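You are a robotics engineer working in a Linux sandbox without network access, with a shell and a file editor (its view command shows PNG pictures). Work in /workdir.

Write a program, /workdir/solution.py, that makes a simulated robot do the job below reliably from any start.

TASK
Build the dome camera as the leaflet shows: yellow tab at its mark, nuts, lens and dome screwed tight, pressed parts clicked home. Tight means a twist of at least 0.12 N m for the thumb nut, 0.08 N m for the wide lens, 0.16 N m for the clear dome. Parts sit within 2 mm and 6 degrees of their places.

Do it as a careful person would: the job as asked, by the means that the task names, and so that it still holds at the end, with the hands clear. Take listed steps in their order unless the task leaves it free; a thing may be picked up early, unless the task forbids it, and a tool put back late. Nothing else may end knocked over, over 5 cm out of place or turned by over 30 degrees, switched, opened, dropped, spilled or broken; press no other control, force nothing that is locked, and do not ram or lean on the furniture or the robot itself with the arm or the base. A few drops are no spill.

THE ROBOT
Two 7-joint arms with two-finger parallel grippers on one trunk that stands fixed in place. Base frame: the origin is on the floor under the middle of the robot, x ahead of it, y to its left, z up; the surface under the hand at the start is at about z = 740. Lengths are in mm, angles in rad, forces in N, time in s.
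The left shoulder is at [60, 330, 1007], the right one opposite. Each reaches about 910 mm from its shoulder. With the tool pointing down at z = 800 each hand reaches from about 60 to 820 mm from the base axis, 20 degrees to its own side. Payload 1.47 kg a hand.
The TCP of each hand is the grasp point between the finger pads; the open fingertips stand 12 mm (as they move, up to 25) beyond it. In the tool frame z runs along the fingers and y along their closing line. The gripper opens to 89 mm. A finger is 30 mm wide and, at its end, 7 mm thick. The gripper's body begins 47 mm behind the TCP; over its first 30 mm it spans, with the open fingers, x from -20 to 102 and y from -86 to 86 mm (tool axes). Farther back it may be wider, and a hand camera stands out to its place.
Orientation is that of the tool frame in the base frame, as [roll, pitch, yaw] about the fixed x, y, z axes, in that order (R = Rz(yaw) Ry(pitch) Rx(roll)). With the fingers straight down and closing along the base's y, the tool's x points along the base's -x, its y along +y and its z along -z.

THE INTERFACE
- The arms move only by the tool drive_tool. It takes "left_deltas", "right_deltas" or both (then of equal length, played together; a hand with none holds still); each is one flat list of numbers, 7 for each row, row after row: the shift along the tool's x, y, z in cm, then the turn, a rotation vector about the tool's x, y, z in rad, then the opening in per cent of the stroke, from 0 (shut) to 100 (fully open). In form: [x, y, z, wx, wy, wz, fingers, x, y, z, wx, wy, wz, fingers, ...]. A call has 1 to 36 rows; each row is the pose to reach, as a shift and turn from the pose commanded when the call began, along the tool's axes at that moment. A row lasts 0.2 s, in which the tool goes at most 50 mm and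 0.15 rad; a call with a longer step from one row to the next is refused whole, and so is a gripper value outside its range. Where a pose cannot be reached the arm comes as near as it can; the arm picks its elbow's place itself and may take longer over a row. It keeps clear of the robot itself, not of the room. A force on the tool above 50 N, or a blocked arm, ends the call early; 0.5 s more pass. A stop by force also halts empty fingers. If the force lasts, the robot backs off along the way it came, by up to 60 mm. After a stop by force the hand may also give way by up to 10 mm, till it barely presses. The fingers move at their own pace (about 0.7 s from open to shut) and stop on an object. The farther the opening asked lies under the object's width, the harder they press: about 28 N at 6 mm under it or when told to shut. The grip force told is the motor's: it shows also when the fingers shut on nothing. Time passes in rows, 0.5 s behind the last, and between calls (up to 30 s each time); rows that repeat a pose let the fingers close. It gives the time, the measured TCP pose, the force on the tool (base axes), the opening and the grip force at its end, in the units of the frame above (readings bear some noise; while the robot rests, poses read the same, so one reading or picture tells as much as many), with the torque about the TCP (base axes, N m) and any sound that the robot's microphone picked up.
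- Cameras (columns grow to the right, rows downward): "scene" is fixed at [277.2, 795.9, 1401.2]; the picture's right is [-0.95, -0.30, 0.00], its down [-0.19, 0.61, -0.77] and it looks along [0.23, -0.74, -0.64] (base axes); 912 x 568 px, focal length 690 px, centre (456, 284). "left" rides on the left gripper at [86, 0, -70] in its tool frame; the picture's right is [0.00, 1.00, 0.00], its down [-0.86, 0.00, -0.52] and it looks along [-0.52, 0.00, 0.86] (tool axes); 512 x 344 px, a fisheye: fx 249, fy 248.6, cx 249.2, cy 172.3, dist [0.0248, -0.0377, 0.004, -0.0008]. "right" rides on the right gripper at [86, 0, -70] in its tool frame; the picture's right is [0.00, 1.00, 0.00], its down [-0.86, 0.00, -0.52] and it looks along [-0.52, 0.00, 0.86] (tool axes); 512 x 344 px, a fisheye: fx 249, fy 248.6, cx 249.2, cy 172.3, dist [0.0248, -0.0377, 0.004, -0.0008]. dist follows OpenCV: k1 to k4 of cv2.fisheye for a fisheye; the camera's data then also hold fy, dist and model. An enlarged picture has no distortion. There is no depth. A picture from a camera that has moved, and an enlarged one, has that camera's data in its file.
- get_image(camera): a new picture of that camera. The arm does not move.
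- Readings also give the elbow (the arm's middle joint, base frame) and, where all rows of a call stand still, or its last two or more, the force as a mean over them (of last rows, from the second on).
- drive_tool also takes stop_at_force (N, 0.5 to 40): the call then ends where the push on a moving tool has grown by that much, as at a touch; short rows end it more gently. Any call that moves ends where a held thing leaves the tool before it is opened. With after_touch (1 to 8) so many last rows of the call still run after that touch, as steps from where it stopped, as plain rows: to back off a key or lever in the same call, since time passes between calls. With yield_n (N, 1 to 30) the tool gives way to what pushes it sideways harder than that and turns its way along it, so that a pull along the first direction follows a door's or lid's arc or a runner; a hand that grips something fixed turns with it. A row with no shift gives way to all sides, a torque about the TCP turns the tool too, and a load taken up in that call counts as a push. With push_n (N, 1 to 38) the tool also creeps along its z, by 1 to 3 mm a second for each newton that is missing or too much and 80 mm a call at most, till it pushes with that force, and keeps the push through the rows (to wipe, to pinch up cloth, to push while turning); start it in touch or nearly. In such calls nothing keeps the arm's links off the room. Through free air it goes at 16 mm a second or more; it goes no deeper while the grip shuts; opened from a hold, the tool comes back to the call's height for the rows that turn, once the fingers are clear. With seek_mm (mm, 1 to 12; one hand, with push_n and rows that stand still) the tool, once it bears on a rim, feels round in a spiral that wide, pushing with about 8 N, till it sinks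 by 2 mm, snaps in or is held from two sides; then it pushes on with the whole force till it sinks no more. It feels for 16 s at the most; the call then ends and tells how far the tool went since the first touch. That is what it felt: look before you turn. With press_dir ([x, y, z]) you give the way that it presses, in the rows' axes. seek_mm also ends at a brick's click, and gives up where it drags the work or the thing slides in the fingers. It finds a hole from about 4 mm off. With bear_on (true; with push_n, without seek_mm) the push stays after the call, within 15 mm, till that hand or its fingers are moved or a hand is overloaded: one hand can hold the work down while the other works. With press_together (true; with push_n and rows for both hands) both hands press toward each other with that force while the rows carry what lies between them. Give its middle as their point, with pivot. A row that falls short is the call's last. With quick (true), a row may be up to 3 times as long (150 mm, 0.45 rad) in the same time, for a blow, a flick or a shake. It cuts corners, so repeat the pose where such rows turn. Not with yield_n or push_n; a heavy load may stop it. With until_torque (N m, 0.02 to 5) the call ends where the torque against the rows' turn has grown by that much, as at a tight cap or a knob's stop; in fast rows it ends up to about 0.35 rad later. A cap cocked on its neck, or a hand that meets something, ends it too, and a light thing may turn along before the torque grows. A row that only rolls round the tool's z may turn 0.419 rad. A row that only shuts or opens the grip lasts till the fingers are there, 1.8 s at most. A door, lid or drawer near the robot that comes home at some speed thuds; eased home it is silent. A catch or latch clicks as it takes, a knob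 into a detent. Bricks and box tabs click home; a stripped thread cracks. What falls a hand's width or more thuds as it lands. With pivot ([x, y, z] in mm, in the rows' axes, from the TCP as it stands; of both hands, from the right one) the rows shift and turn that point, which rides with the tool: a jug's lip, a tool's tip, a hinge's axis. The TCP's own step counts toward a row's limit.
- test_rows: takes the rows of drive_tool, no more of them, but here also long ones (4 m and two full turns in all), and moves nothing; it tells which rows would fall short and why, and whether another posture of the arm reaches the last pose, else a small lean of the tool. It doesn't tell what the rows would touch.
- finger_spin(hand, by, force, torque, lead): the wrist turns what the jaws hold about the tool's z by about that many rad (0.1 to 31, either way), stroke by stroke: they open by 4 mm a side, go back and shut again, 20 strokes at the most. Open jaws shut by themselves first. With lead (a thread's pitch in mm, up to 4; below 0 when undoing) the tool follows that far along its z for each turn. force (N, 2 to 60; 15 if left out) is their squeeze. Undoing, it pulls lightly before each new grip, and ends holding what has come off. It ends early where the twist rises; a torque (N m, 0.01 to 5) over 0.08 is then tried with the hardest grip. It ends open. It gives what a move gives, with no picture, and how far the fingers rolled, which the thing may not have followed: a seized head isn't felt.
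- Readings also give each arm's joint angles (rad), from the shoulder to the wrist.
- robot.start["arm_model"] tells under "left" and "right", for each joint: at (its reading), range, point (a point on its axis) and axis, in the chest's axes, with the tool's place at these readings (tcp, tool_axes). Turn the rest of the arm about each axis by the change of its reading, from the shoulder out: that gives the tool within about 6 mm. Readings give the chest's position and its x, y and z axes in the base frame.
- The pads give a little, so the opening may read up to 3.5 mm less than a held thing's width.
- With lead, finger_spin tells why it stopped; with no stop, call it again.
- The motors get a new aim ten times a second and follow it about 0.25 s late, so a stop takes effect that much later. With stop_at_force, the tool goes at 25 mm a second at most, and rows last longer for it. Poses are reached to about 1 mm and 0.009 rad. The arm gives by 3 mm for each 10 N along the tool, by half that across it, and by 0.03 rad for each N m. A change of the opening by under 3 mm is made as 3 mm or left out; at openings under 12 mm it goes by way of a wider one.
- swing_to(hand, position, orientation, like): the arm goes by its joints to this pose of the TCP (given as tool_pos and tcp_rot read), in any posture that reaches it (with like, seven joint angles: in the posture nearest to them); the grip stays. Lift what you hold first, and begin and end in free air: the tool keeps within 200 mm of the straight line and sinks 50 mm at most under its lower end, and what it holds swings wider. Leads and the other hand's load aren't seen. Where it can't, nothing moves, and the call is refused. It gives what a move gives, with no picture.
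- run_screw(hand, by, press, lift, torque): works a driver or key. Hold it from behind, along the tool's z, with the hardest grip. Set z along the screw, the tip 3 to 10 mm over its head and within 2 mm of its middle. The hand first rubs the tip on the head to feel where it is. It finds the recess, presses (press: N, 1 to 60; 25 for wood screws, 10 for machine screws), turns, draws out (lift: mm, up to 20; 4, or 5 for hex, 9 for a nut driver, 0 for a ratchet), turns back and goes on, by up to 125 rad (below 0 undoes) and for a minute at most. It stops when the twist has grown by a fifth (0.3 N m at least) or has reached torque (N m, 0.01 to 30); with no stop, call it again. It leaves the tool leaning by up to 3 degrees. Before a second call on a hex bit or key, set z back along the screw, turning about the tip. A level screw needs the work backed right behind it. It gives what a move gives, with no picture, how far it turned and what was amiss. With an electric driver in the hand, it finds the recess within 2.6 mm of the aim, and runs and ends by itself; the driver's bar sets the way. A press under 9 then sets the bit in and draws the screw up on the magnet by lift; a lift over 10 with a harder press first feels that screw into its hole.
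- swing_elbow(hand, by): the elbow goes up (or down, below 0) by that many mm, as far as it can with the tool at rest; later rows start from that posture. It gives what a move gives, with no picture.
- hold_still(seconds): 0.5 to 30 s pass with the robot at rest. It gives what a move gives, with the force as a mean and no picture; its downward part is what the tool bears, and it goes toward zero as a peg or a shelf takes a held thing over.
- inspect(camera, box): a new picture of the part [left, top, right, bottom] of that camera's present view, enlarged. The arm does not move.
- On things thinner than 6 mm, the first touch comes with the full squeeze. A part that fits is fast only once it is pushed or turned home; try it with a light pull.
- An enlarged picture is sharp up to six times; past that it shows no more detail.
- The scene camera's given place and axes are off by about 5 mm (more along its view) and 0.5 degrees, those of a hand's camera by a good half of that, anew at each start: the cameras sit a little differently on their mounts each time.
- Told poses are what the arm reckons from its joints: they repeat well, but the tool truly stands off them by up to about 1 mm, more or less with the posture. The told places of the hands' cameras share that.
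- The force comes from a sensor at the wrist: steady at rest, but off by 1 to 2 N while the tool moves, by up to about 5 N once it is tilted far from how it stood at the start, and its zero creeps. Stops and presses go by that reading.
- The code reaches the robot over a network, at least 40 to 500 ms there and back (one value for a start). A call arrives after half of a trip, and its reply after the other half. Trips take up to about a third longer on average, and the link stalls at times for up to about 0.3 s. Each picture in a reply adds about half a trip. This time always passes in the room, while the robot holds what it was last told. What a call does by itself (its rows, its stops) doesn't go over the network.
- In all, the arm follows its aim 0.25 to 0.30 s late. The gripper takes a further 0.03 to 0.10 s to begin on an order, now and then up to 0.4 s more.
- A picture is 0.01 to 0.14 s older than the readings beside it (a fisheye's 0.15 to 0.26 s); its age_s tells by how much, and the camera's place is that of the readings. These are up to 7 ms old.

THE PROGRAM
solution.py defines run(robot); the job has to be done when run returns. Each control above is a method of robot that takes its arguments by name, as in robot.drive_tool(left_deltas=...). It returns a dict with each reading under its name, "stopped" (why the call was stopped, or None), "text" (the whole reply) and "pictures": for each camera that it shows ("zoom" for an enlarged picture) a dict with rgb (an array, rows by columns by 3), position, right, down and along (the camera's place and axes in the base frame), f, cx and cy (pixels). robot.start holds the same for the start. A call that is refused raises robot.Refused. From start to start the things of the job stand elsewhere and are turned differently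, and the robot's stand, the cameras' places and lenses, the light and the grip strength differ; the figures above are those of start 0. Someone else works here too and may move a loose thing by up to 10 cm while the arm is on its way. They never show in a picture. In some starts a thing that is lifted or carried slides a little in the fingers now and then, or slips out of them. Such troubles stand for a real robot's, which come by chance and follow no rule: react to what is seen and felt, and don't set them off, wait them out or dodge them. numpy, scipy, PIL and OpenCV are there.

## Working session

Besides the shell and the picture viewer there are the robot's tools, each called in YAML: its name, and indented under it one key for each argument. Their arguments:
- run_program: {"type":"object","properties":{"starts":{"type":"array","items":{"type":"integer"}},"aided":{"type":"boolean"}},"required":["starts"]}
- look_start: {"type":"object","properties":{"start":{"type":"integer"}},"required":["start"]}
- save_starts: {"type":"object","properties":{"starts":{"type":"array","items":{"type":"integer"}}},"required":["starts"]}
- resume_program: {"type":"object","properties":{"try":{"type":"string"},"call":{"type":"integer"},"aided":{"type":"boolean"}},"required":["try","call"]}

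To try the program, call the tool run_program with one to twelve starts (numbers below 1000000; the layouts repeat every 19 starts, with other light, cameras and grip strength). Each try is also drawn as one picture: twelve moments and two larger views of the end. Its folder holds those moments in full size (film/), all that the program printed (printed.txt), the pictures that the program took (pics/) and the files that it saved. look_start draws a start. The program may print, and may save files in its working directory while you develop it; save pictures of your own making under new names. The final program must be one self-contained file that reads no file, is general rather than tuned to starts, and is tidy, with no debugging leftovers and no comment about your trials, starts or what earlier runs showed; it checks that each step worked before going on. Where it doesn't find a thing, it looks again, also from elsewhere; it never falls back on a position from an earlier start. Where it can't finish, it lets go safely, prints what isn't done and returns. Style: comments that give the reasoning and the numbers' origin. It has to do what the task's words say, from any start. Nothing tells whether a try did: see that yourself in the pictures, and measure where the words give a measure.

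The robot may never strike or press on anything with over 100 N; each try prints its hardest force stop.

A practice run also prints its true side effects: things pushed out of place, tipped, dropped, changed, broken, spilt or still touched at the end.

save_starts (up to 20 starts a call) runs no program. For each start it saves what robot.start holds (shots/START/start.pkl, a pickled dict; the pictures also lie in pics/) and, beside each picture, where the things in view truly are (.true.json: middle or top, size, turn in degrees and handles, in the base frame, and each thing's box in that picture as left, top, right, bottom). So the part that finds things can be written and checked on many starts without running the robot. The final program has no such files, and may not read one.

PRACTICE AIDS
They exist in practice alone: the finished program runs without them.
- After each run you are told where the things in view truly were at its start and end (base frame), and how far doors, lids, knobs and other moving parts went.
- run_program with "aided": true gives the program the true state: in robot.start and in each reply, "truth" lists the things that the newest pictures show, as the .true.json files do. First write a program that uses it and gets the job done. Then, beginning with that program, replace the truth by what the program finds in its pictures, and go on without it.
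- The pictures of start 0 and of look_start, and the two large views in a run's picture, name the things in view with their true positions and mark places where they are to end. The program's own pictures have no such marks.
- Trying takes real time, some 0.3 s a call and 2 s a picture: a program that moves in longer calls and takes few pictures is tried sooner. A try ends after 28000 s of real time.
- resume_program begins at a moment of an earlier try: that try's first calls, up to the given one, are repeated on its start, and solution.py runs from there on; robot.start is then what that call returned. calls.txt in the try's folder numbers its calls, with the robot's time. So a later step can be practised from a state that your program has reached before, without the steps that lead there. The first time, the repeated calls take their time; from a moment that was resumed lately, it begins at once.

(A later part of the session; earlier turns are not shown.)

```bash
cd /workdir; ls; wc -l src/*; cat mk.sh; cat xlog.py; cat xcfg.py
```

```text
__pycache__
ba.py
dev.py
e1.py
e10.py
e11.py
e12.py
e13.py
e14.py
e15.py
e16.py
e2.py
e3.py
e4.py
e5.py
e6.py
e7.py
e8.py
e9.py
lib.py
mk.sh
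mock.py
mont.py
pics
res.sh
runs
shots
solution.py
src
start0
sv.py
t1.py
t10.py
t11.py
t12.py
t13.py
t14.py
t15.py
t16.py
t17.py
t18.py
t2.py
t3.py
t4.py
t5.py
t6.py
t7.py
t8.py
t9.py
tmp
tools.py
xcfg.py
xdev.py
xexp.py
xlog.py
   12 src/a_head.py
  345 src/b_geom.py
  152 src/c_shapes.py
  281 src/d_hand.py
  187 src/e_find.py
  190 src/f_bench.py
  458 src/g_job.py
 1625 total
#!/bin/sh
cd /workdir
cat src/[a-y]*.py "$@" > /workdir/solution.py
python3 -m py_compile solution.py


# ---------------- development only: tracing ----------------
import time, pickle, os, traceback, json
np.set_printoptions(precision=2, suppress=True, linewidth=200)
_T=open('trace.txt','w',buffering=1); _S=dict(n=0,clock=0,depth=0,truth=[],link=None,fit=None,t0=time.time())
def log(*a): print('%4d %6.1f'%(_S['n'],_S['clock']),' '*_S['depth'],*a,file=_T)
_call0=Link.call
def _call(self,name,**k):
    _S['n']+=1; _S['link']=self
    r=_call0(self,name,**k)
    if 'clock' in r: _S['clock']=r['clock']
    if r.get('truth'): _S['truth']=r['truth']
    extra=' '.join(l for l in r['text'].split('\n') if not l.startswith(('left_','right_','chest','clock','left joints','right joints','stopped in','stops so','truth')))
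    if name=='drive_tool':
        s='left' if 'left_deltas' in k else 'right'; o={a:b for a,b in k.items() if not a.endswith('deltas') and a!='press_dir'}
        P=Pose(r[s+'_tool_pos'],Rotation.from_euler('xyz',r[s+'_tcp_rot']).as_matrix())
        log('.',s[0].upper(),len(k[s+'_deltas'])//7,P.at,'y%.2f l%.2f w%.2f'%(yaw_of(P),P.lean,r[s+'_joint angles'][6]),'g%.1f'%r[s+'_finger_gap'],np.array(r[s+'_ft_force']),o or '',('STOP '+r['stopped'].split('; the comm')[0][:110]) if r['stopped'] else '',extra[:140])
    elif 'heard' in extra: log('.',name,extra[-80:])
    return r
Link.call=_call
_view0=Hand.view; _V=open('views.jsonl','w',buffering=1)
def _view(self,box):
    v=_view0(self,box); v.n=_S['n']
    print(json.dumps(dict(n=v.n,side=self.side,gap=self.gap,cam=[v.camera.at.tolist(),v.camera.axes.tolist()],tool=[v.tool.at.tolist(),v.tool.axes.tolist()],truth=_S['truth'])),file=_V)
    return v
Hand.view=_view
_NAME={'base':'camera base','board':'round board','housing':'camera shell','base with its board':'camera base','base with its housing':'camera base'}
def _err(kind,p):
    c=[t for t in _S['truth'] if t['name']==_NAME.get(kind.name,kind.name) and 'centre' in t]
    if not c: return ''
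    t=min(c,key=lambda t:apart(t['centre'],p.at))
    return 'true-fit %s yaw %.1f'%(np.r_[t['centre'][:2],t['foot_top_z'][0]]-p.at,math.degrees(wrap(math.radians(t['yaw'])-p.yaw)))
_settle0=settle
def settle(sights,pose,slack,*a,**k):
    f=_settle0(sights,pose,slack,*a,**k)
    if _S.get('kind'):
        kind=_S['kind'][-1]; pr=k.get('prior') or _S['exp'][-1]
        log('FIT',kind.name,'view',getattr(sights[0][0],'n','?'),f.pose.at,'yaw %.1f lean %.3f sup %.2f n %d'%(math.degrees(f.pose.yaw),f.pose.lean,f.support,f.count),'moved',f.pose.at-pr.at,'%.1f'%math.degrees(wrap(f.pose.yaw-pr.yaw)),_err(kind,f.pose))
    return f
_S['kind']=[]; _S['exp']=[]
def _fmt(x):
    if isinstance(x,Hand): return x.side
    if isinstance(x,Step): return '%s@%s'%(x.kind.name,np.array(x.seat))
    if isinstance(x,Kind): return x.name
    if isinstance(x,Thing): return '%s%s'%(x.kind.name,x.pose.at.round())
    if isinstance(x,Plan): return 'Plan(%.1f %s %s y%.2f held%s lean%.2f -> %s)'%(x.cost,x.hand.side,_fmt(x.thing),x.start.yaw,x.grip.held.at,x.grip.held.lean,x.goal and (x.goal.at,round(x.goal.yaw,2)))
    if isinstance(x,Pose): return '%s'%x.at
    if isinstance(x,(float,np.floating)): return '%.3f'%x
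    if isinstance(x,list): return '[%d]'%len(x)
    return str(x)
def _wrap(cls,name,ctx=None):
    f0=getattr(cls,name)
    def f(self,*a,**k):
        if not ctx or name=='standing_proud': log(name.upper(),*map(_fmt,a))
        if ctx: c=ctx(self,*a); _S['kind'].append(c[0]); _S['exp'].append(c[1])
        _S['depth']+=1
        try: r=f0(self,*a,**k)
        except Trouble as e:
            if not hasattr(e,'logged'): log('TROUBLE',name,e); e.logged=True
            raise
        finally:
            _S['depth']-=1
            if ctx: _S['kind'].pop(); _S['exp'].pop()
        if r is not None and (not ctx or name=='standing_proud'): log('=',name,_fmt(r))
        return r
    setattr(cls,name,f)
for _n in 'survey pick put_down relay withdraw close_on'.split(): _wrap(Worker,_n)
for _n in 'stand_card present insert press_home run_down hold_down tighten do'.split(): _wrap(Builder,_n)
_wrap(Worker,'find_work',lambda s,h:(s.bench.stage,s.bench.work))
_wrap(Worker,'find_part',lambda s,h,t,p:(t.kind,p))
_wrap(Worker,'find_load',lambda s,h:(h.load.kind,h.pose*h.load.held))
_wrap(Builder,'standing_proud',lambda s,h,st:(st.kind,s.bench.work*Pose(st.seat)))
_wrap(Hand,'lower')
_tw0=Hand.twist
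def _tw(self,p):
    r=_tw0(self,p); log('twist %.3f'%r); return r
Hand.twist=_tw
_mf0=mount_from_fingers
def mount_from_fingers(v):
    r=_mf0(v); log('CAL',r[0].at,'sup %.2f'%r[1]); return r
_learn0=Bench.learn
def _learn(self,views):
    m=_learn0(self,views)
    log('LEARN',len(views),'missing',[k.name for k in m],'work',self.work and (self.work.at,round(self.work.yaw,2)),'leaflet',[(l.pose.at[0].round(),round(l.pose.yaw,2)) for l in self.leaflet],'trays',len(self.trays))
    log('  ',' '.join('%s%s%.2f'%(t.kind.name.split()[-1]+('(st)' if t.kind is CARD else ''),t.pose.at[:2].round(),t.score) for t in self.loose))
    return m
Bench.learn=_learn
_run0=run
def run(robot):
    try: _run0(robot)
    except Exception: log(traceback.format_exc()); raise
    finally: log('END real %.0f cpu %.0f'%(time.time()-_S['t0'],time.process_time()))
STEPS[:]=STEPS[:5]
_w0=Worker.withdraw; _S['tr']=0
def _w(self):
    _S['tr']+=1
    if _S['tr']>3: raise RuntimeError('too many troubles')
    _w0(self)
Worker.withdraw=_w
```

```bash
cd /workdir; cat src/a_head* src/b_geom* src/d_hand*
```

```text
"""Builds the dome camera in the twelve steps of its leaflet."""
import contextlib
import copy
import math
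import re
from collections import namedtuple

import cv2
import numpy as np
from scipy.optimize import least_squares
from scipy.spatial.transform import Rotation

# ----------------------------------------------------------------------------------------------
# Frames and pictures
# ----------------------------------------------------------------------------------------------
UP = np.array([0.0, 0.0, 1.0])


def unit(v):
    return v / np.maximum(np.linalg.norm(v, axis=-1, keepdims=True), 1e-12)


def wrap(angle):
    return (angle + math.pi) % math.tau - math.pi


def heading(v):
    return math.atan2(v[1], v[0])


def level(angle):
    return np.array([math.cos(angle), math.sin(angle), 0.0])


def apart(a, b):
    """Distance seen from above."""
    return math.hypot(a[0] - b[0], a[1] - b[1])


def turn(rotvec):
    return cv2.Rodrigues(np.asarray(rotvec, float))[0]


def turn_of(matrix):
    return Rotation.from_matrix(matrix).as_rotvec()


class Pose:
    """A place and a set of axes; `a * b` is b given in a's frame."""

    def __init__(self, at=(0, 0, 0), axes=None):
        self.at = np.array(at, float)
        self.axes = np.eye(3) if axes is None else axes

    @classmethod
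    def upright(cls, at, yaw=0.0):
        return cls(at, turn(yaw * UP))

    def __mul__(self, other):
        return Pose(self.outer(other.at), self.axes @ other.axes)

    def inverse(self):
        return Pose(-self.at @ self.axes, self.axes.T)

    def outer(self, points):
        return np.asarray(points, float) @ self.axes.T + self.at

    def inner(self, points):
        return (np.asarray(points, float) - self.at) @ self.axes

    def shifted(self, by):
        return Pose(self.at + by, self.axes)

    def at_height(self, z):
        return Pose((*self.at[:2], z), self.axes)

    def swung(self, point, angle):
        """This pose turned about the upright line through a point."""
        spin = turn(angle * UP)
        return Pose(point + spin @ (self.at - point), spin @ self.axes)

    @property
    def yaw(self):
        return heading(self.axes[:, 0])

    @property
    def lean(self):
        return math.acos(min(1.0, abs(self.axes[2, 2])))


class View:
    """An enlarged (undistorted) picture with the pose of its camera."""

    def __init__(self, picture, camera, blinds=()):
        self.rgb = picture["rgb"]
        self.f = picture["f"]
        self.centre = np.array([picture["cx"], picture["cy"]])
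        self.camera = camera
        self.blinds = list(blinds)
        self._smooth = {}

    @property
    def eye(self):
        return self.camera.at

    def project(self, points):
        q = self.camera.inner(points)
        return self.centre + self.f * q[..., :2] / np.maximum(q[..., 2:], 1.0)

    def on_level(self, pixels, z):
        q = (np.asarray(pixels, float) - self.centre) / self.f
        ray = np.concatenate([q, np.ones_like(q[..., :1])], -1) @ self.camera.axes.T
        return self.eye + ray * (z - self.eye[2]) / ray[..., 2:]

    def px_per_mm(self, point):
        return self.f / self.camera.inner(point)[2]

    def holds(self, pixels, margin=3):
        limit = np.array(self.rgb.shape[1::-1]) - 1 - margin
        return ((pixels >= margin) & (pixels <= limit)).all(-1)

    def colours(self, pixels, blur=1.0):
        """The smoothed picture at an array of pixel places (rows x columns x 2)."""
        if blur not in self._smooth:
            self._smooth[blur] = cv2.GaussianBlur(self.rgb.astype(np.float32), (0, 0), blur)
        return cv2.remap(self._smooth[blur], pixels.astype(np.float32), None, cv2.INTER_LINEAR,
                         borderMode=cv2.BORDER_REPLICATE)

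    def behind(self, blinds):
        """The same picture, with more things known to stand in the way."""
        view = copy.copy(self)
        view.blinds, view._smooth = [*self.blinds, *blinds], {}
        return view

    def sees(self, points, blinds=()):
        clear = self.holds(self.project(points))
        for blind in [*self.blinds, *blinds]:
            clear &= ~blind.hides(self.eye, points)
        return clear


def _span(start, step, low, high):
    """The stretch of t over which start + t * step lies between low and high."""
    step = np.where(np.abs(step) < 1e-9, 1e-9, step)
    a, b = (low - start) / step, (high - start) / step
    return np.minimum(a, b), np.maximum(a, b)


def _outside(excess):
    return np.linalg.norm(np.maximum(excess, 0), axis=-1) + np.minimum(excess.max(-1), 0)


class Box(namedtuple("Box", "pose low high")):
    def hides(self, eye, points):
        start = self.pose.inner(eye)
        enter, leave = _span(start, self.pose.inner(points) - start, np.array(self.low), np.array(self.high))
        return np.maximum(enter.max(-1), 0) < np.minimum(leave.min(-1), 0.995)

    def distance(self, points):
        """How far points are from the box; below zero inside it."""
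        q = self.pose.inner(points)
        return _outside(np.maximum(self.low - q, q - self.high))


class Drum(namedtuple("Drum", "pose radius low high")):
    def hides(self, eye, points):
        start = self.pose.inner(eye)
        step = self.pose.inner(points) - start
        enter, leave = _span(start[2], step[..., 2], self.low, self.high)
        a = np.maximum((step[..., :2] ** 2).sum(-1), 1e-9)
        b = step[..., :2] @ start[:2]
        root = np.sqrt(np.maximum(b * b - a * (start[:2] @ start[:2] - self.radius ** 2), 0))
        enter, leave = np.maximum(enter, (-b - root) / a), np.minimum(leave, (-b + root) / a)
        return np.maximum(enter, 0) < np.minimum(leave, 0.995)

    def distance(self, points):
        q = self.pose.inner(points)
        return _outside(np.stack([np.hypot(q[..., 0], q[..., 1]) - self.radius,
                                  np.maximum(self.low - q[..., 2], q[..., 2] - self.high)], -1))


# ----------------------------------------------------------------------------------------------
# Fitting the outline of a known shape to a picture
# ----------------------------------------------------------------------------------------------
# Each kind of edge gives points on it, its direction there and the side that counts as outside,
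# all in the shape's own frame. `sign` is +1 where that side is the brighter one, -1 where it is
# the darker one and 0 where this depends on what lies behind.
class Rim(namedtuple("Rim", "radius z arc sign at", defaults=((-180, 180), 0, (0, 0)))):
    """A level circle; its arc counts in degrees from the side that faces the camera."""

    def points(self, eye):
        first, last = np.radians(self.arc)
        count = int(np.clip(8 * (last - first) * self.radius ** 0.3, 8, 70))
        angle = heading(eye[:2] - self.at) + first + (last - first) * (np.arange(count) + 0.5) / count
        out = np.stack([np.cos(angle), np.sin(angle), 0 * angle], 1)
        return out * self.radius + (*self.at, self.z), np.cross(UP, out), out


class Flanks(namedtuple("Flanks", "radius low high sign at", defaults=(0, (0, 0)))):
    """The two straight edges that an upright cylinder shows."""

    def points(self, eye):
        to_eye = eye[:2] - self.at
        half = math.acos(min(1.0, self.radius / np.linalg.norm(to_eye)))
        count = 10 if half > 1.0 else 0
        out = np.repeat([level(heading(to_eye) + half), level(heading(to_eye) - half)], count, 0)
        z = np.tile(np.linspace(self.low, self.high, count), 2)
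        return out * self.radius + (*self.at, 0) + np.outer(z, UP), np.tile(UP, (2 * count, 1)), out


class Line(namedtuple("Line", "start end out sign", defaults=(0,))):
    def points(self, eye):
        along = np.subtract(self.end, self.start)
        count = 12
        return (np.linspace(self.start, self.end, count), np.tile(unit(along), (count, 1)),
                np.tile(np.array(self.out, float), (count, 1)))


def polygon(corners, z, sign=0, trim=0.15):
    """The sides of a level polygon, without their rounded ends."""
    corners = np.array([(x, y, z) for x, y in corners], float)
    lines = []
    for a, b in zip(corners, np.roll(corners, -1, 0)):
        out = unit(np.cross(b - a, UP))
        out *= np.sign(out @ (a - corners.mean(0)))
        lines.append(Line(a + trim * (b - a), b - trim * (b - a), out, sign))
    return lines


Shape = namedtuple("Shape", "edges bulk", defaults=((),))  # bulk: (x, y, radius, low, high) drums
Marks = namedtuple("Marks", "points pixels normals signs groups")
Fit = namedtuple("Fit", "pose support count")


def bulk_of(shape, pose, margin=0.0):
    return [Drum(pose * Pose((x, y, 0)), radius + margin, low - margin, high + margin)
            for x, y, radius, low, high in shape.bulk]


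def outline(view, shape, pose):
    """The points of a shape's edges that this picture can show."""
    eye = pose.inner(view.eye)
    pieces = [edge.points(eye) for edge in shape.edges]
    points, along, out = (np.concatenate(p) for p in zip(*pieces))
    groups = np.repeat(np.arange(len(pieces)), [len(p[0]) for p in pieces])
    keep = view.sees(pose.outer(points), bulk_of(shape, pose, -0.4))
    points, along, out, groups = points[keep], along[keep], out[keep], groups[keep]
    pixels = view.project(pose.outer(points))
    normals = unit(view.project(pose.outer(points + 0.1 * along)) - pixels)[:, ::-1] * (1, -1)
    normals *= np.sign(((view.project(pose.outer(points + 0.1 * out)) - pixels) * normals).sum(1))[:, None]
    return Marks(points, pixels, normals, np.array([e.sign for e in shape.edges])[groups], groups)


def contrast(step, signs):
    """How strong a colour step is, given which way its brightness has to go."""
    size = np.linalg.norm(step, axis=-1)
    return np.where(signs * step.sum(-1) < 0, 0.0, size)


def edge_score(view, marks, shifts, blur):
    """How well the outline lies on edges for each of some shifts in the picture (0 to 1)."""
    if not len(marks.points):
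        return np.zeros(len(shifts))
    places = marks.pixels[:, None] + shifts[None]
    across = blur * marks.normals[:, None]
    step = view.colours(places + across, blur) - view.colours(places - across, blur)
    aside = across[..., ::-1] * (1, -1)
    slant = np.linalg.norm(view.colours(places + aside, blur) - view.colours(places - aside, blur), axis=-1)
    size = np.maximum(contrast(step, marks.signs[:, None]) - slant, 0)
    return (size / (size + 10)).mean(0)


def slide_onto(view, shape, pose, reach):
    """Shifts a shape, at its height and by up to `reach` mm, to where its outline fits best."""
    for _ in range(2):
        marks = outline(view, shape, pose)
        if len(marks.points) < 12:
            return pose
        middle = pose.outer(marks.points.mean(0))
        span = reach * view.px_per_mm(middle)
        pace = max(1.0, round(span / 10) / 2)
        grid = np.arange(-math.ceil(span / pace), math.ceil(span / pace) + 1) * pace
        shifts = np.stack(np.meshgrid(grid, grid), -1).reshape(-1, 2)
        shifts = shifts[np.linalg.norm(shifts, axis=1) <= span + pace]
        best = shifts[np.argmax(edge_score(view, marks, shifts, max(1.0, 0.6 * pace)))]
        pose = pose.shifted(view.on_level(view.project(middle) + best, middle[2]) - middle)
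        reach = max(0.8, 0.25 * reach)
    return pose


def best_of(view, shape, poses):
    """Of poses about half a millimetre apart, that at which a shape's outline fits best."""
    blur = max(1.0, round(0.6 * view.px_per_mm(poses[0].at)) / 2)
    return max(poses, key=lambda p: edge_score(view, outline(view, shape, p), np.zeros((1, 2)), blur)[0])


def turn_onto(view, shape, pose, reach):
    """Turns an upright shape, by up to `reach` rad, to where its outline fits best."""
    return best_of(view, shape, [pose.swung(pose.at, angle) for angle in np.arange(-reach, reach + 0.01, 0.02)])


def trace(view, marks, window):
    """For each point, how far off (px, along its normal) the edge lies, and how strong it is."""
    offsets = np.arange(-math.ceil(2 * window) - 2, math.ceil(2 * window) + 3) / 2
    colours = view.colours(marks.pixels[:, None] + offsets[None, :, None] * marks.normals[:, None])
    size = contrast(colours[:, 2:] - colours[:, :-2], marks.signs[:, None])
    a, b, c = size[:, :-2], size[:, 1:-1], size[:, 2:]
    offsets = offsets[2:-2]
    # Of several edges in the window, a near one wins over a somewhat stronger far one.
    merit = np.where((b >= a) & (b >= c), b, 0) * np.exp(-0.7 * (offsets / window) ** 2)
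    row, best = np.arange(len(b)), merit.argmax(1)
    a, b, c = a[row, best], b[row, best], c[row, best]
    fine = 0.25 * (a - c) / np.minimum(a - 2 * b + c, -1e-6)
    return offsets[best] + np.clip(fine, -0.25, 0.25), np.where(merit[row, best] > 0, b, 0)


def settle(sights, pose, slack, windows=(1.0, 0.6, 0.4, 0.4), prior=None):
    """Least-squares fit of one pose to the edges near the outlines of some (view, shape) pairs.

    `slack` says how far the pose may plausibly lie from `prior` (by default the pose given): mm
    along and rad about the frame's axes. The support is the share of the outline found on an edge.
    """
    prior = prior or pose
    slack = np.array(slack, float)

    def moved(x):
        return Pose(prior.at + x[:3] * slack[:3], turn(x[3:] * slack[3:]) @ prior.axes)

    def misses(x):
        pose = moved(x)
        return np.concatenate([((view.project(pose.outer(marks.points)) - found) * marks.normals).sum(1) / scale
                               for view, marks, found, scale in traced])

    x = np.r_[pose.at - prior.at, turn_of(pose.axes @ prior.axes.T)] / slack
    for window in windows:
        traced, size, pixel = [], [], []
        for view, shape in sights:
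            marks = outline(view, shape, moved(x))
            if len(marks.points):
                scale = view.px_per_mm(moved(x).outer(marks.points.mean(0)))
                offset, strength = trace(view, marks, max(window * scale, 1.5))
                traced.append((view, marks, marks.pixels + offset[:, None] * marks.normals, scale))
                size += list(strength)
                pixel += [1 / scale] * len(strength)
        if len(size) < 12:
            return Fit(moved(x), 0.0, 0)
        size, pixel = np.array(size), np.array(pixel)
        # Neighbouring points share their errors, so each counts as good to 0.25 mm only.
        weight = np.where(size > 1.5, size / (size + 4), 0) / 0.25
        spread = np.maximum(0.25 * window, 0.5 * pixel)
        for _ in range(4):
            miss = misses(x)
            slope = np.stack([misses(x + 1e-3 * e) - miss for e in np.eye(6)], 1) / 1e-3
            trust = weight ** 2 / (1 + (miss / spread) ** 2)
            x = x - np.linalg.solve(slope.T @ (slope * trust[:, None]) + np.eye(6), slope.T @ (trust * miss) + x)
    on_edge = (size > 1.5) & (np.abs(misses(x)) < np.maximum(0.2, pixel))
    return Fit(moved(x), float(on_edge.mean()), len(on_edge))
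# ----------------------------------------------------------------------------------------------
# A hand with its camera
# ----------------------------------------------------------------------------------------------
STROKE = 88.7
DOWN = np.diag([-1.0, 1.0, -1.0])
MOUNT = Pose((86, 0, -70), turn((-0.4256, -0.4256, 1.528)))


class Trouble(Exception):
    """A step did not go as it has to."""


def tip_depth(gap):
    """How far the fingertips stand beyond the TCP: they swing on links 55 mm long."""
    return math.sqrt(55 ** 2 - (gap / 2 - 9) ** 2) - 29.6


def finger_edges(gap, all_of_them=True):
    """The fingers' outline in the tool frame, as the hand's own camera sees it against the table."""
    edges, tip = [], tip_depth(gap)
    for side in (-1, 1):
        def edge(a, b, out):
            ends = [(x, side * (gap / 2 + y), tip + z) for x, y, z in (a, b)]
            edges.append(Line(*ends, (0, side * out[0], out[1]), 1))

        edge((-9.5, 0, 0.06), (10.5, 0, 0.06), (-1, 0))
        edge((-14.82, 0, -6), (-14.82, 0, -31), (-1, 0))
        edge((15.55, 6.99, -4), (15.55, 6.99, -12), (1, 0))
        if all_of_them:
            edge((15.59, 3, -1.06), (15.59, 6, -1.06), (0, 1))
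        if all_of_them and gap < 70:
            edge((7.45, 10.5, -9.99), (7.45, 13, -9.99), (0, 1))
            edge((7.45, 13.98, -16), (7.45, 13.98, -25), (1, 0))
    return Shape(edges)


def finger_boxes(tool, gap, margin=0.0):
    """The room that the fingers take: a plate with the pad and, from 10 mm up, a rib behind it."""
    boxes, tip = [], tip_depth(gap)
    for side in (-1, 1):
        for half, thick, end in ((15.5, 7, tip), (8, 14, tip - 10)):
            low, high = sorted((side * (gap / 2 - margin), side * (gap / 2 + thick + margin)))
            boxes.append(Box(tool, (-half - margin, low, -47), (half + margin, high, end + margin)))
    return boxes


def hand_points(gap):
    """Points on the fingers, and on the gripper's body, its camera and the wrist (tool frame)."""
    tip, half = tip_depth(gap), max(60, 42 + gap / 2)
    fingers = [(x, side * (gap / 2 + y), tip - z) for side in (-1, 1)
               for xs, ys, zs in ((np.linspace(-15.5, 15.5, 7), (0, 7), (0, 7, 16, 30)), ((-8, 0, 8), (14,), (10, 20, 32)))
               for x in xs for y in ys for z in zs]
    body = [*[(x, y, z) for x in (-22, 22) for y in np.linspace(-half, half, 7) for z in (-47, -77)],
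            *[(x, y, z) for x in (45, 75, 105) for y in (-25, 25) for z in (-47, -100)],
            *np.concatenate([circle(0, 0, z, 48, 8) for z in (-120, -200, -280)])]
    return np.array(fingers), np.array(body)


def tool_axes(yaw, tilt=0.0):
    """Fingers down. At yaw 0 the camera is on the robot's side; a tilt swings the tips away from it."""
    return turn(yaw * UP) @ turn((0, -tilt, 0)) @ DOWN


def yaw_of(tool):
    return wrap(heading(tool.axes[:, 1]) - math.pi / 2)


class Link:
    """Passes calls on to the robot, keeps the newest readings and counts the clicks that it hears."""

    def __init__(self, robot):
        self.robot, self.reading, self.clicks = robot, robot.start, 0

    def call(self, name, **arguments):
        try:
            reply = getattr(self.robot, name)(**arguments)
        except self.robot.Refused as refusal:
            raise Trouble(f"a move was refused: {refusal}") from refusal
        self.clicks += bool(re.search(r"^heard:.*(snap|click)", reply["text"], re.MULTILINE))
        if "left_tool_pos" in reply:
            self.reading = reply
        return reply


class Hand:
    def __init__(self, link, side):
        self.link, self.side = link, side
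        self.outward = 1 if side == "left" else -1
        self.shoulder = np.array([60.0, 330.0 * self.outward, 1007.0])
        self.optics = {key: link.reading["pictures"][side][key] for key in ("f", "fy", "cx", "cy", "dist")}
        self.mount = MOUNT
        self.opening = STROKE
        self.load = None

    def read(self, name):
        return np.array(self.link.reading[f"{self.side}_{name}"], float)

    @property
    def pose(self):
        return Pose(self.read("tool_pos"), Rotation.from_euler("xyz", self.read("tcp_rot")).as_matrix())

    @property
    def gap(self):
        return float(self.read("finger_gap"))

    def holds(self, width):
        """The pads give, so the opening reads up to 3.5 mm less than a held thing's width."""
        return max(1.2, width - 4.5) < self.gap < width + 2

    def twist(self, point):
        """The torque (N m) on the tool about the upright line through a point."""
        return self.read("torque")[2] + np.cross((self.pose.at - point) / 1000, self.read("ft_force"))[2]

    def azimuth(self, point):
        return heading(np.asarray(point) - self.shoulder)

    @property
    def wrist(self):
        """The last joint's angle; it ends at +-3.05 rad, where the camera passes under the forearm."""
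        return float(self.read("joint angles")[6])

    def wrist_at(self, tool):
        """About how the last joint would stand at another pose, as the arm swings round its shoulder."""
        here = self.pose
        spin = yaw_of(tool) - yaw_of(here) - self.azimuth(tool.at) + self.azimuth(here.at)
        return wrap(self.wrist + self.outward * spin)

    def effort(self, tool):
        """How ill a pose suits this arm: 0 at ease, about 100 at the end of its reach or of its wrist's turn."""
        out, along = level(self.azimuth(tool.at)), tool.axes[:, 2]
        # By the arm's model the wrist's middle lies 287 mm behind the TCP and 76 mm aside, and it gets
        # at most 649 mm from the shoulder.
        wrist = tool.at - 287 * along - 76 * unit(out - (out @ along) * along)
        askew = along[:2] - max(0.0, along @ out) * out[:2]
        excess = ((np.linalg.norm(wrist - self.shoulder) - 600) / 5, (abs(self.wrist_at(tool)) - 2.5) / 0.07,
                  np.linalg.norm(askew) / 0.15, (-self.outward * tool.at[1] - 120) / 10)
        return float((np.maximum(excess, 0) ** 2).sum())

    def hanging(self, x, y, z):
        """A pose with the fingers down and the camera on the robot's side, as far as the wrist allows."""
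        return Pose((x, y, z), tool_axes(self.outward * max(0.0, self.outward * self.azimuth((x, y, z)) + 0.15)))

    def drive(self, poses, **options):
        """Plays rows through these poses; tells why the call ended early, if it did."""
        back, rows = self.pose.inverse(), []
        for pose in poses:
            step = back * pose
            rows += [*(step.at / 10), *turn_of(step.axes), 100 * min(1.0, self.opening / STROKE)]
        return self.link.call("drive_tool", **{f"{self.side}_deltas": [float(v) for v in rows]}, **options)["stopped"]

    def line(self, target, pace=45.0, start=None):
        """Poses along the straight way to a target, within a row's limits."""
        start = start or self.pose
        twist = turn_of(target.axes @ start.axes.T)
        count = max(1, math.ceil(max(np.linalg.norm(target.at - start.at) / pace, np.linalg.norm(twist) / 0.14)))
        return [Pose(start.at + (target.at - start.at) * s, turn(twist * s) @ start.axes)
                for s in np.arange(1, count + 1) / count]

    def go(self, target, pace=45.0, **options):
        return self.drive([*self.line(target, pace), target], **options)

    def is_at(self, target, within=2.5):
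        miss = self.pose.inverse() * target
        return np.linalg.norm(miss.at) < within and np.linalg.norm(turn_of(miss.axes)) < 0.03

    def settle_at(self, target, within=0.3):
        """Comes closer to a pose than one move does. The joints stick, so each try starts 2 mm above it."""
        for _ in range(3):
            if apart(self.pose.at, target.at) > within:
                self.drive([target.shifted(2 * UP), target, target])

    def lower(self, target, pace, enough=1.5):
        """Goes down to a pose unless it meets something; tells how far above the pose it stays."""
        # The force reads up to 2 N off in motion, so a stop that comes early is tried once more.
        for force in (4, 6):
            way = np.linalg.norm(target.at - self.pose.at)
            self.go(target, max(pace, way / 34), stop_at_force=force)
            if self.pose.at[2] - target.at[2] < enough:
                break
        return self.pose.at[2] - target.at[2]

    def push(self, force):
        """The shift that presses straight down with a force: the arm gives 0.5 mm for each N, partly outward."""
        return -0.5 * force * (UP + 0.3 * level(self.azimuth(self.pose.at)))

    def press(self, touch, most):
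        """From over a pose of first touch, presses down harder step by step until something clicks."""
        clicks, zero, moved = self.link.clicks, self.read("ft_force"), np.zeros(3)
        if self.lower(touch.shifted(-4 * UP), 1.2, 7) > 7:
            raise Trouble("the fingers meet something before they can press")
        for _ in range(18):
            force = self.read("ft_force") - zero
            if self.link.clicks > clicks or force[2] > most - 1:
                break
            # Giving way to the side keeps the light work from sliding off under the push.
            step = self.push(0.9 * min(7.0, most + 0.5 - force[2])) + 0.2 * force * (1, 1, 0)
            moved += step
            if self.drive([self.pose.shifted(share * step) for share in (0.5, 1, 1)]):
                return
        self.drive([self.pose.shifted(-share * moved) for share in (0.5, 1, 1)])

    def travel(self, target, height, pace=45.0):
        """Up to a height, across (turning the way that the wrist allows) and down; tells if it got there."""
        for _ in range(8):
            start = self.pose
            way = apart(start.at, target.at)
            # The elbow finds a new place on a long way, so the wrist first keeps well off its ends.
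            room = 3.0 - min(0.8, way / 300)
            wanted = self.wrist_at(target)
            # A row's turn counts from the call's start, so a call stays under half a turn.
            swing = wrap(self.azimuth(target.at) - self.azimuth(start.at))
            whole = swing + self.outward * (wanted - self.wrist)
            spin = np.clip(swing + self.outward * (np.clip(wanted, -room, room) - self.wrist), -2.9, 2.9)
            last = abs(spin - whole) < 1e-6
            if not last and way < 3 and abs(spin) < 0.02:
                return False
            lean = turn_of(start.axes.T @ turn(-whole * UP) @ target.axes)
            first, second = (np.array([*p.at[:2], max(height, p.at[2])]) for p in (start, target))
            count = math.ceil(max(np.linalg.norm(second - first) / pace, (abs(spin) + np.linalg.norm(lean)) / 0.14, 1))
            across = [Pose(first + s * (second - first), turn(s * spin * UP) @ start.axes @ turn(s * lean))
                      for s in np.arange(count + 1) / count]
            poses = [*self.line(across[0], 0.6 * pace), *across[1:], across[-1]]
            if last:
                poses += [*self.line(target, 0.6 * pace, across[-1]), target]
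            stopped = self.drive(poses[:36])
            if stopped:
                raise Trouble(f"the {self.side} hand was stopped on its way: {stopped}")
            if self.is_at(target):
                return True
            if last and np.linalg.norm(self.pose.at - start.at) < 1 and abs(wrap(yaw_of(self.pose) - yaw_of(start))) < 0.02:
                return False
        return False

    def set_gap(self, opening):
        self.opening = opening
        self.drive([self.pose])

    def pixel(self, points):
        """Where points lie in the camera's whole (fisheye) picture."""
        q = (self.pose * self.mount).inner(points)
        off = np.arctan2(np.linalg.norm(q[..., :2], axis=-1, keepdims=True), q[..., 2:])
        off = off * np.polyval([*self.optics["dist"][::-1], 1], off ** 2)
        return unit(q[..., :2]) * off * (self.optics["f"], self.optics["fy"]) + (self.optics["cx"], self.optics["cy"])

    def picture(self, box):
        return self.link.call("inspect", camera=self.side, box=[int(v) for v in box])["pictures"]["zoom"]

    def view(self, box):
        picture = self.picture(box)
        # The picture tells the hand's axes to one more digit than the readings do.
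        axes = np.column_stack([picture[key] for key in ("right", "down", "along")]) @ MOUNT.axes.T
        tool = Pose(self.pose.at, Rotation.from_matrix(axes).as_matrix())
        view = View(picture, tool * self.mount, finger_boxes(tool, self.gap, 1.0))
        view.tool = tool
        return view

    def look(self, point, radius):
        """An enlarged picture of what lies within `radius` of a point."""
        middle = self.pixel(point)
        half = np.clip(self.optics["f"] * math.atan2(radius, np.linalg.norm((self.pose * self.mount).at - point)), 42, 171)
        middle = np.clip(middle, half, np.array([512, 344]) - half)
        return self.view([*(middle - half), *(middle + half)])

    def calibrate(self):
        """Finds how the camera truly sits (some mm off its told place) from the hand's own fingers."""
        views = []
        for gap, half in ((STROKE, 135), (60, 100), (30, 65)):
            self.opening = gap
            self.drive([self.pose] * 5)
            box = (249 - half, min(230 - half, 344 - 2 * half), 249 + half, min(230 + half, 344))
            views.append((View(self.picture(box), MOUNT), self.gap))
        mount, support = mount_from_fingers(views)
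        if support > 0.55:
            self.mount = mount


def mount_from_fingers(views):
    slack = (4, 4, 4, 0.004, 0.004, 0.004)
    fit = settle([(view, finger_edges(gap, False)) for view, gap in views], Pose(), slack, (5, 4, 2.5, 1.5))
    fit = settle([(view, finger_edges(gap)) for view, gap in views], fit.pose, slack, (1.2, 0.8, 0.5), Pose())
    return fit.pose.inverse() * MOUNT, fit.support
```

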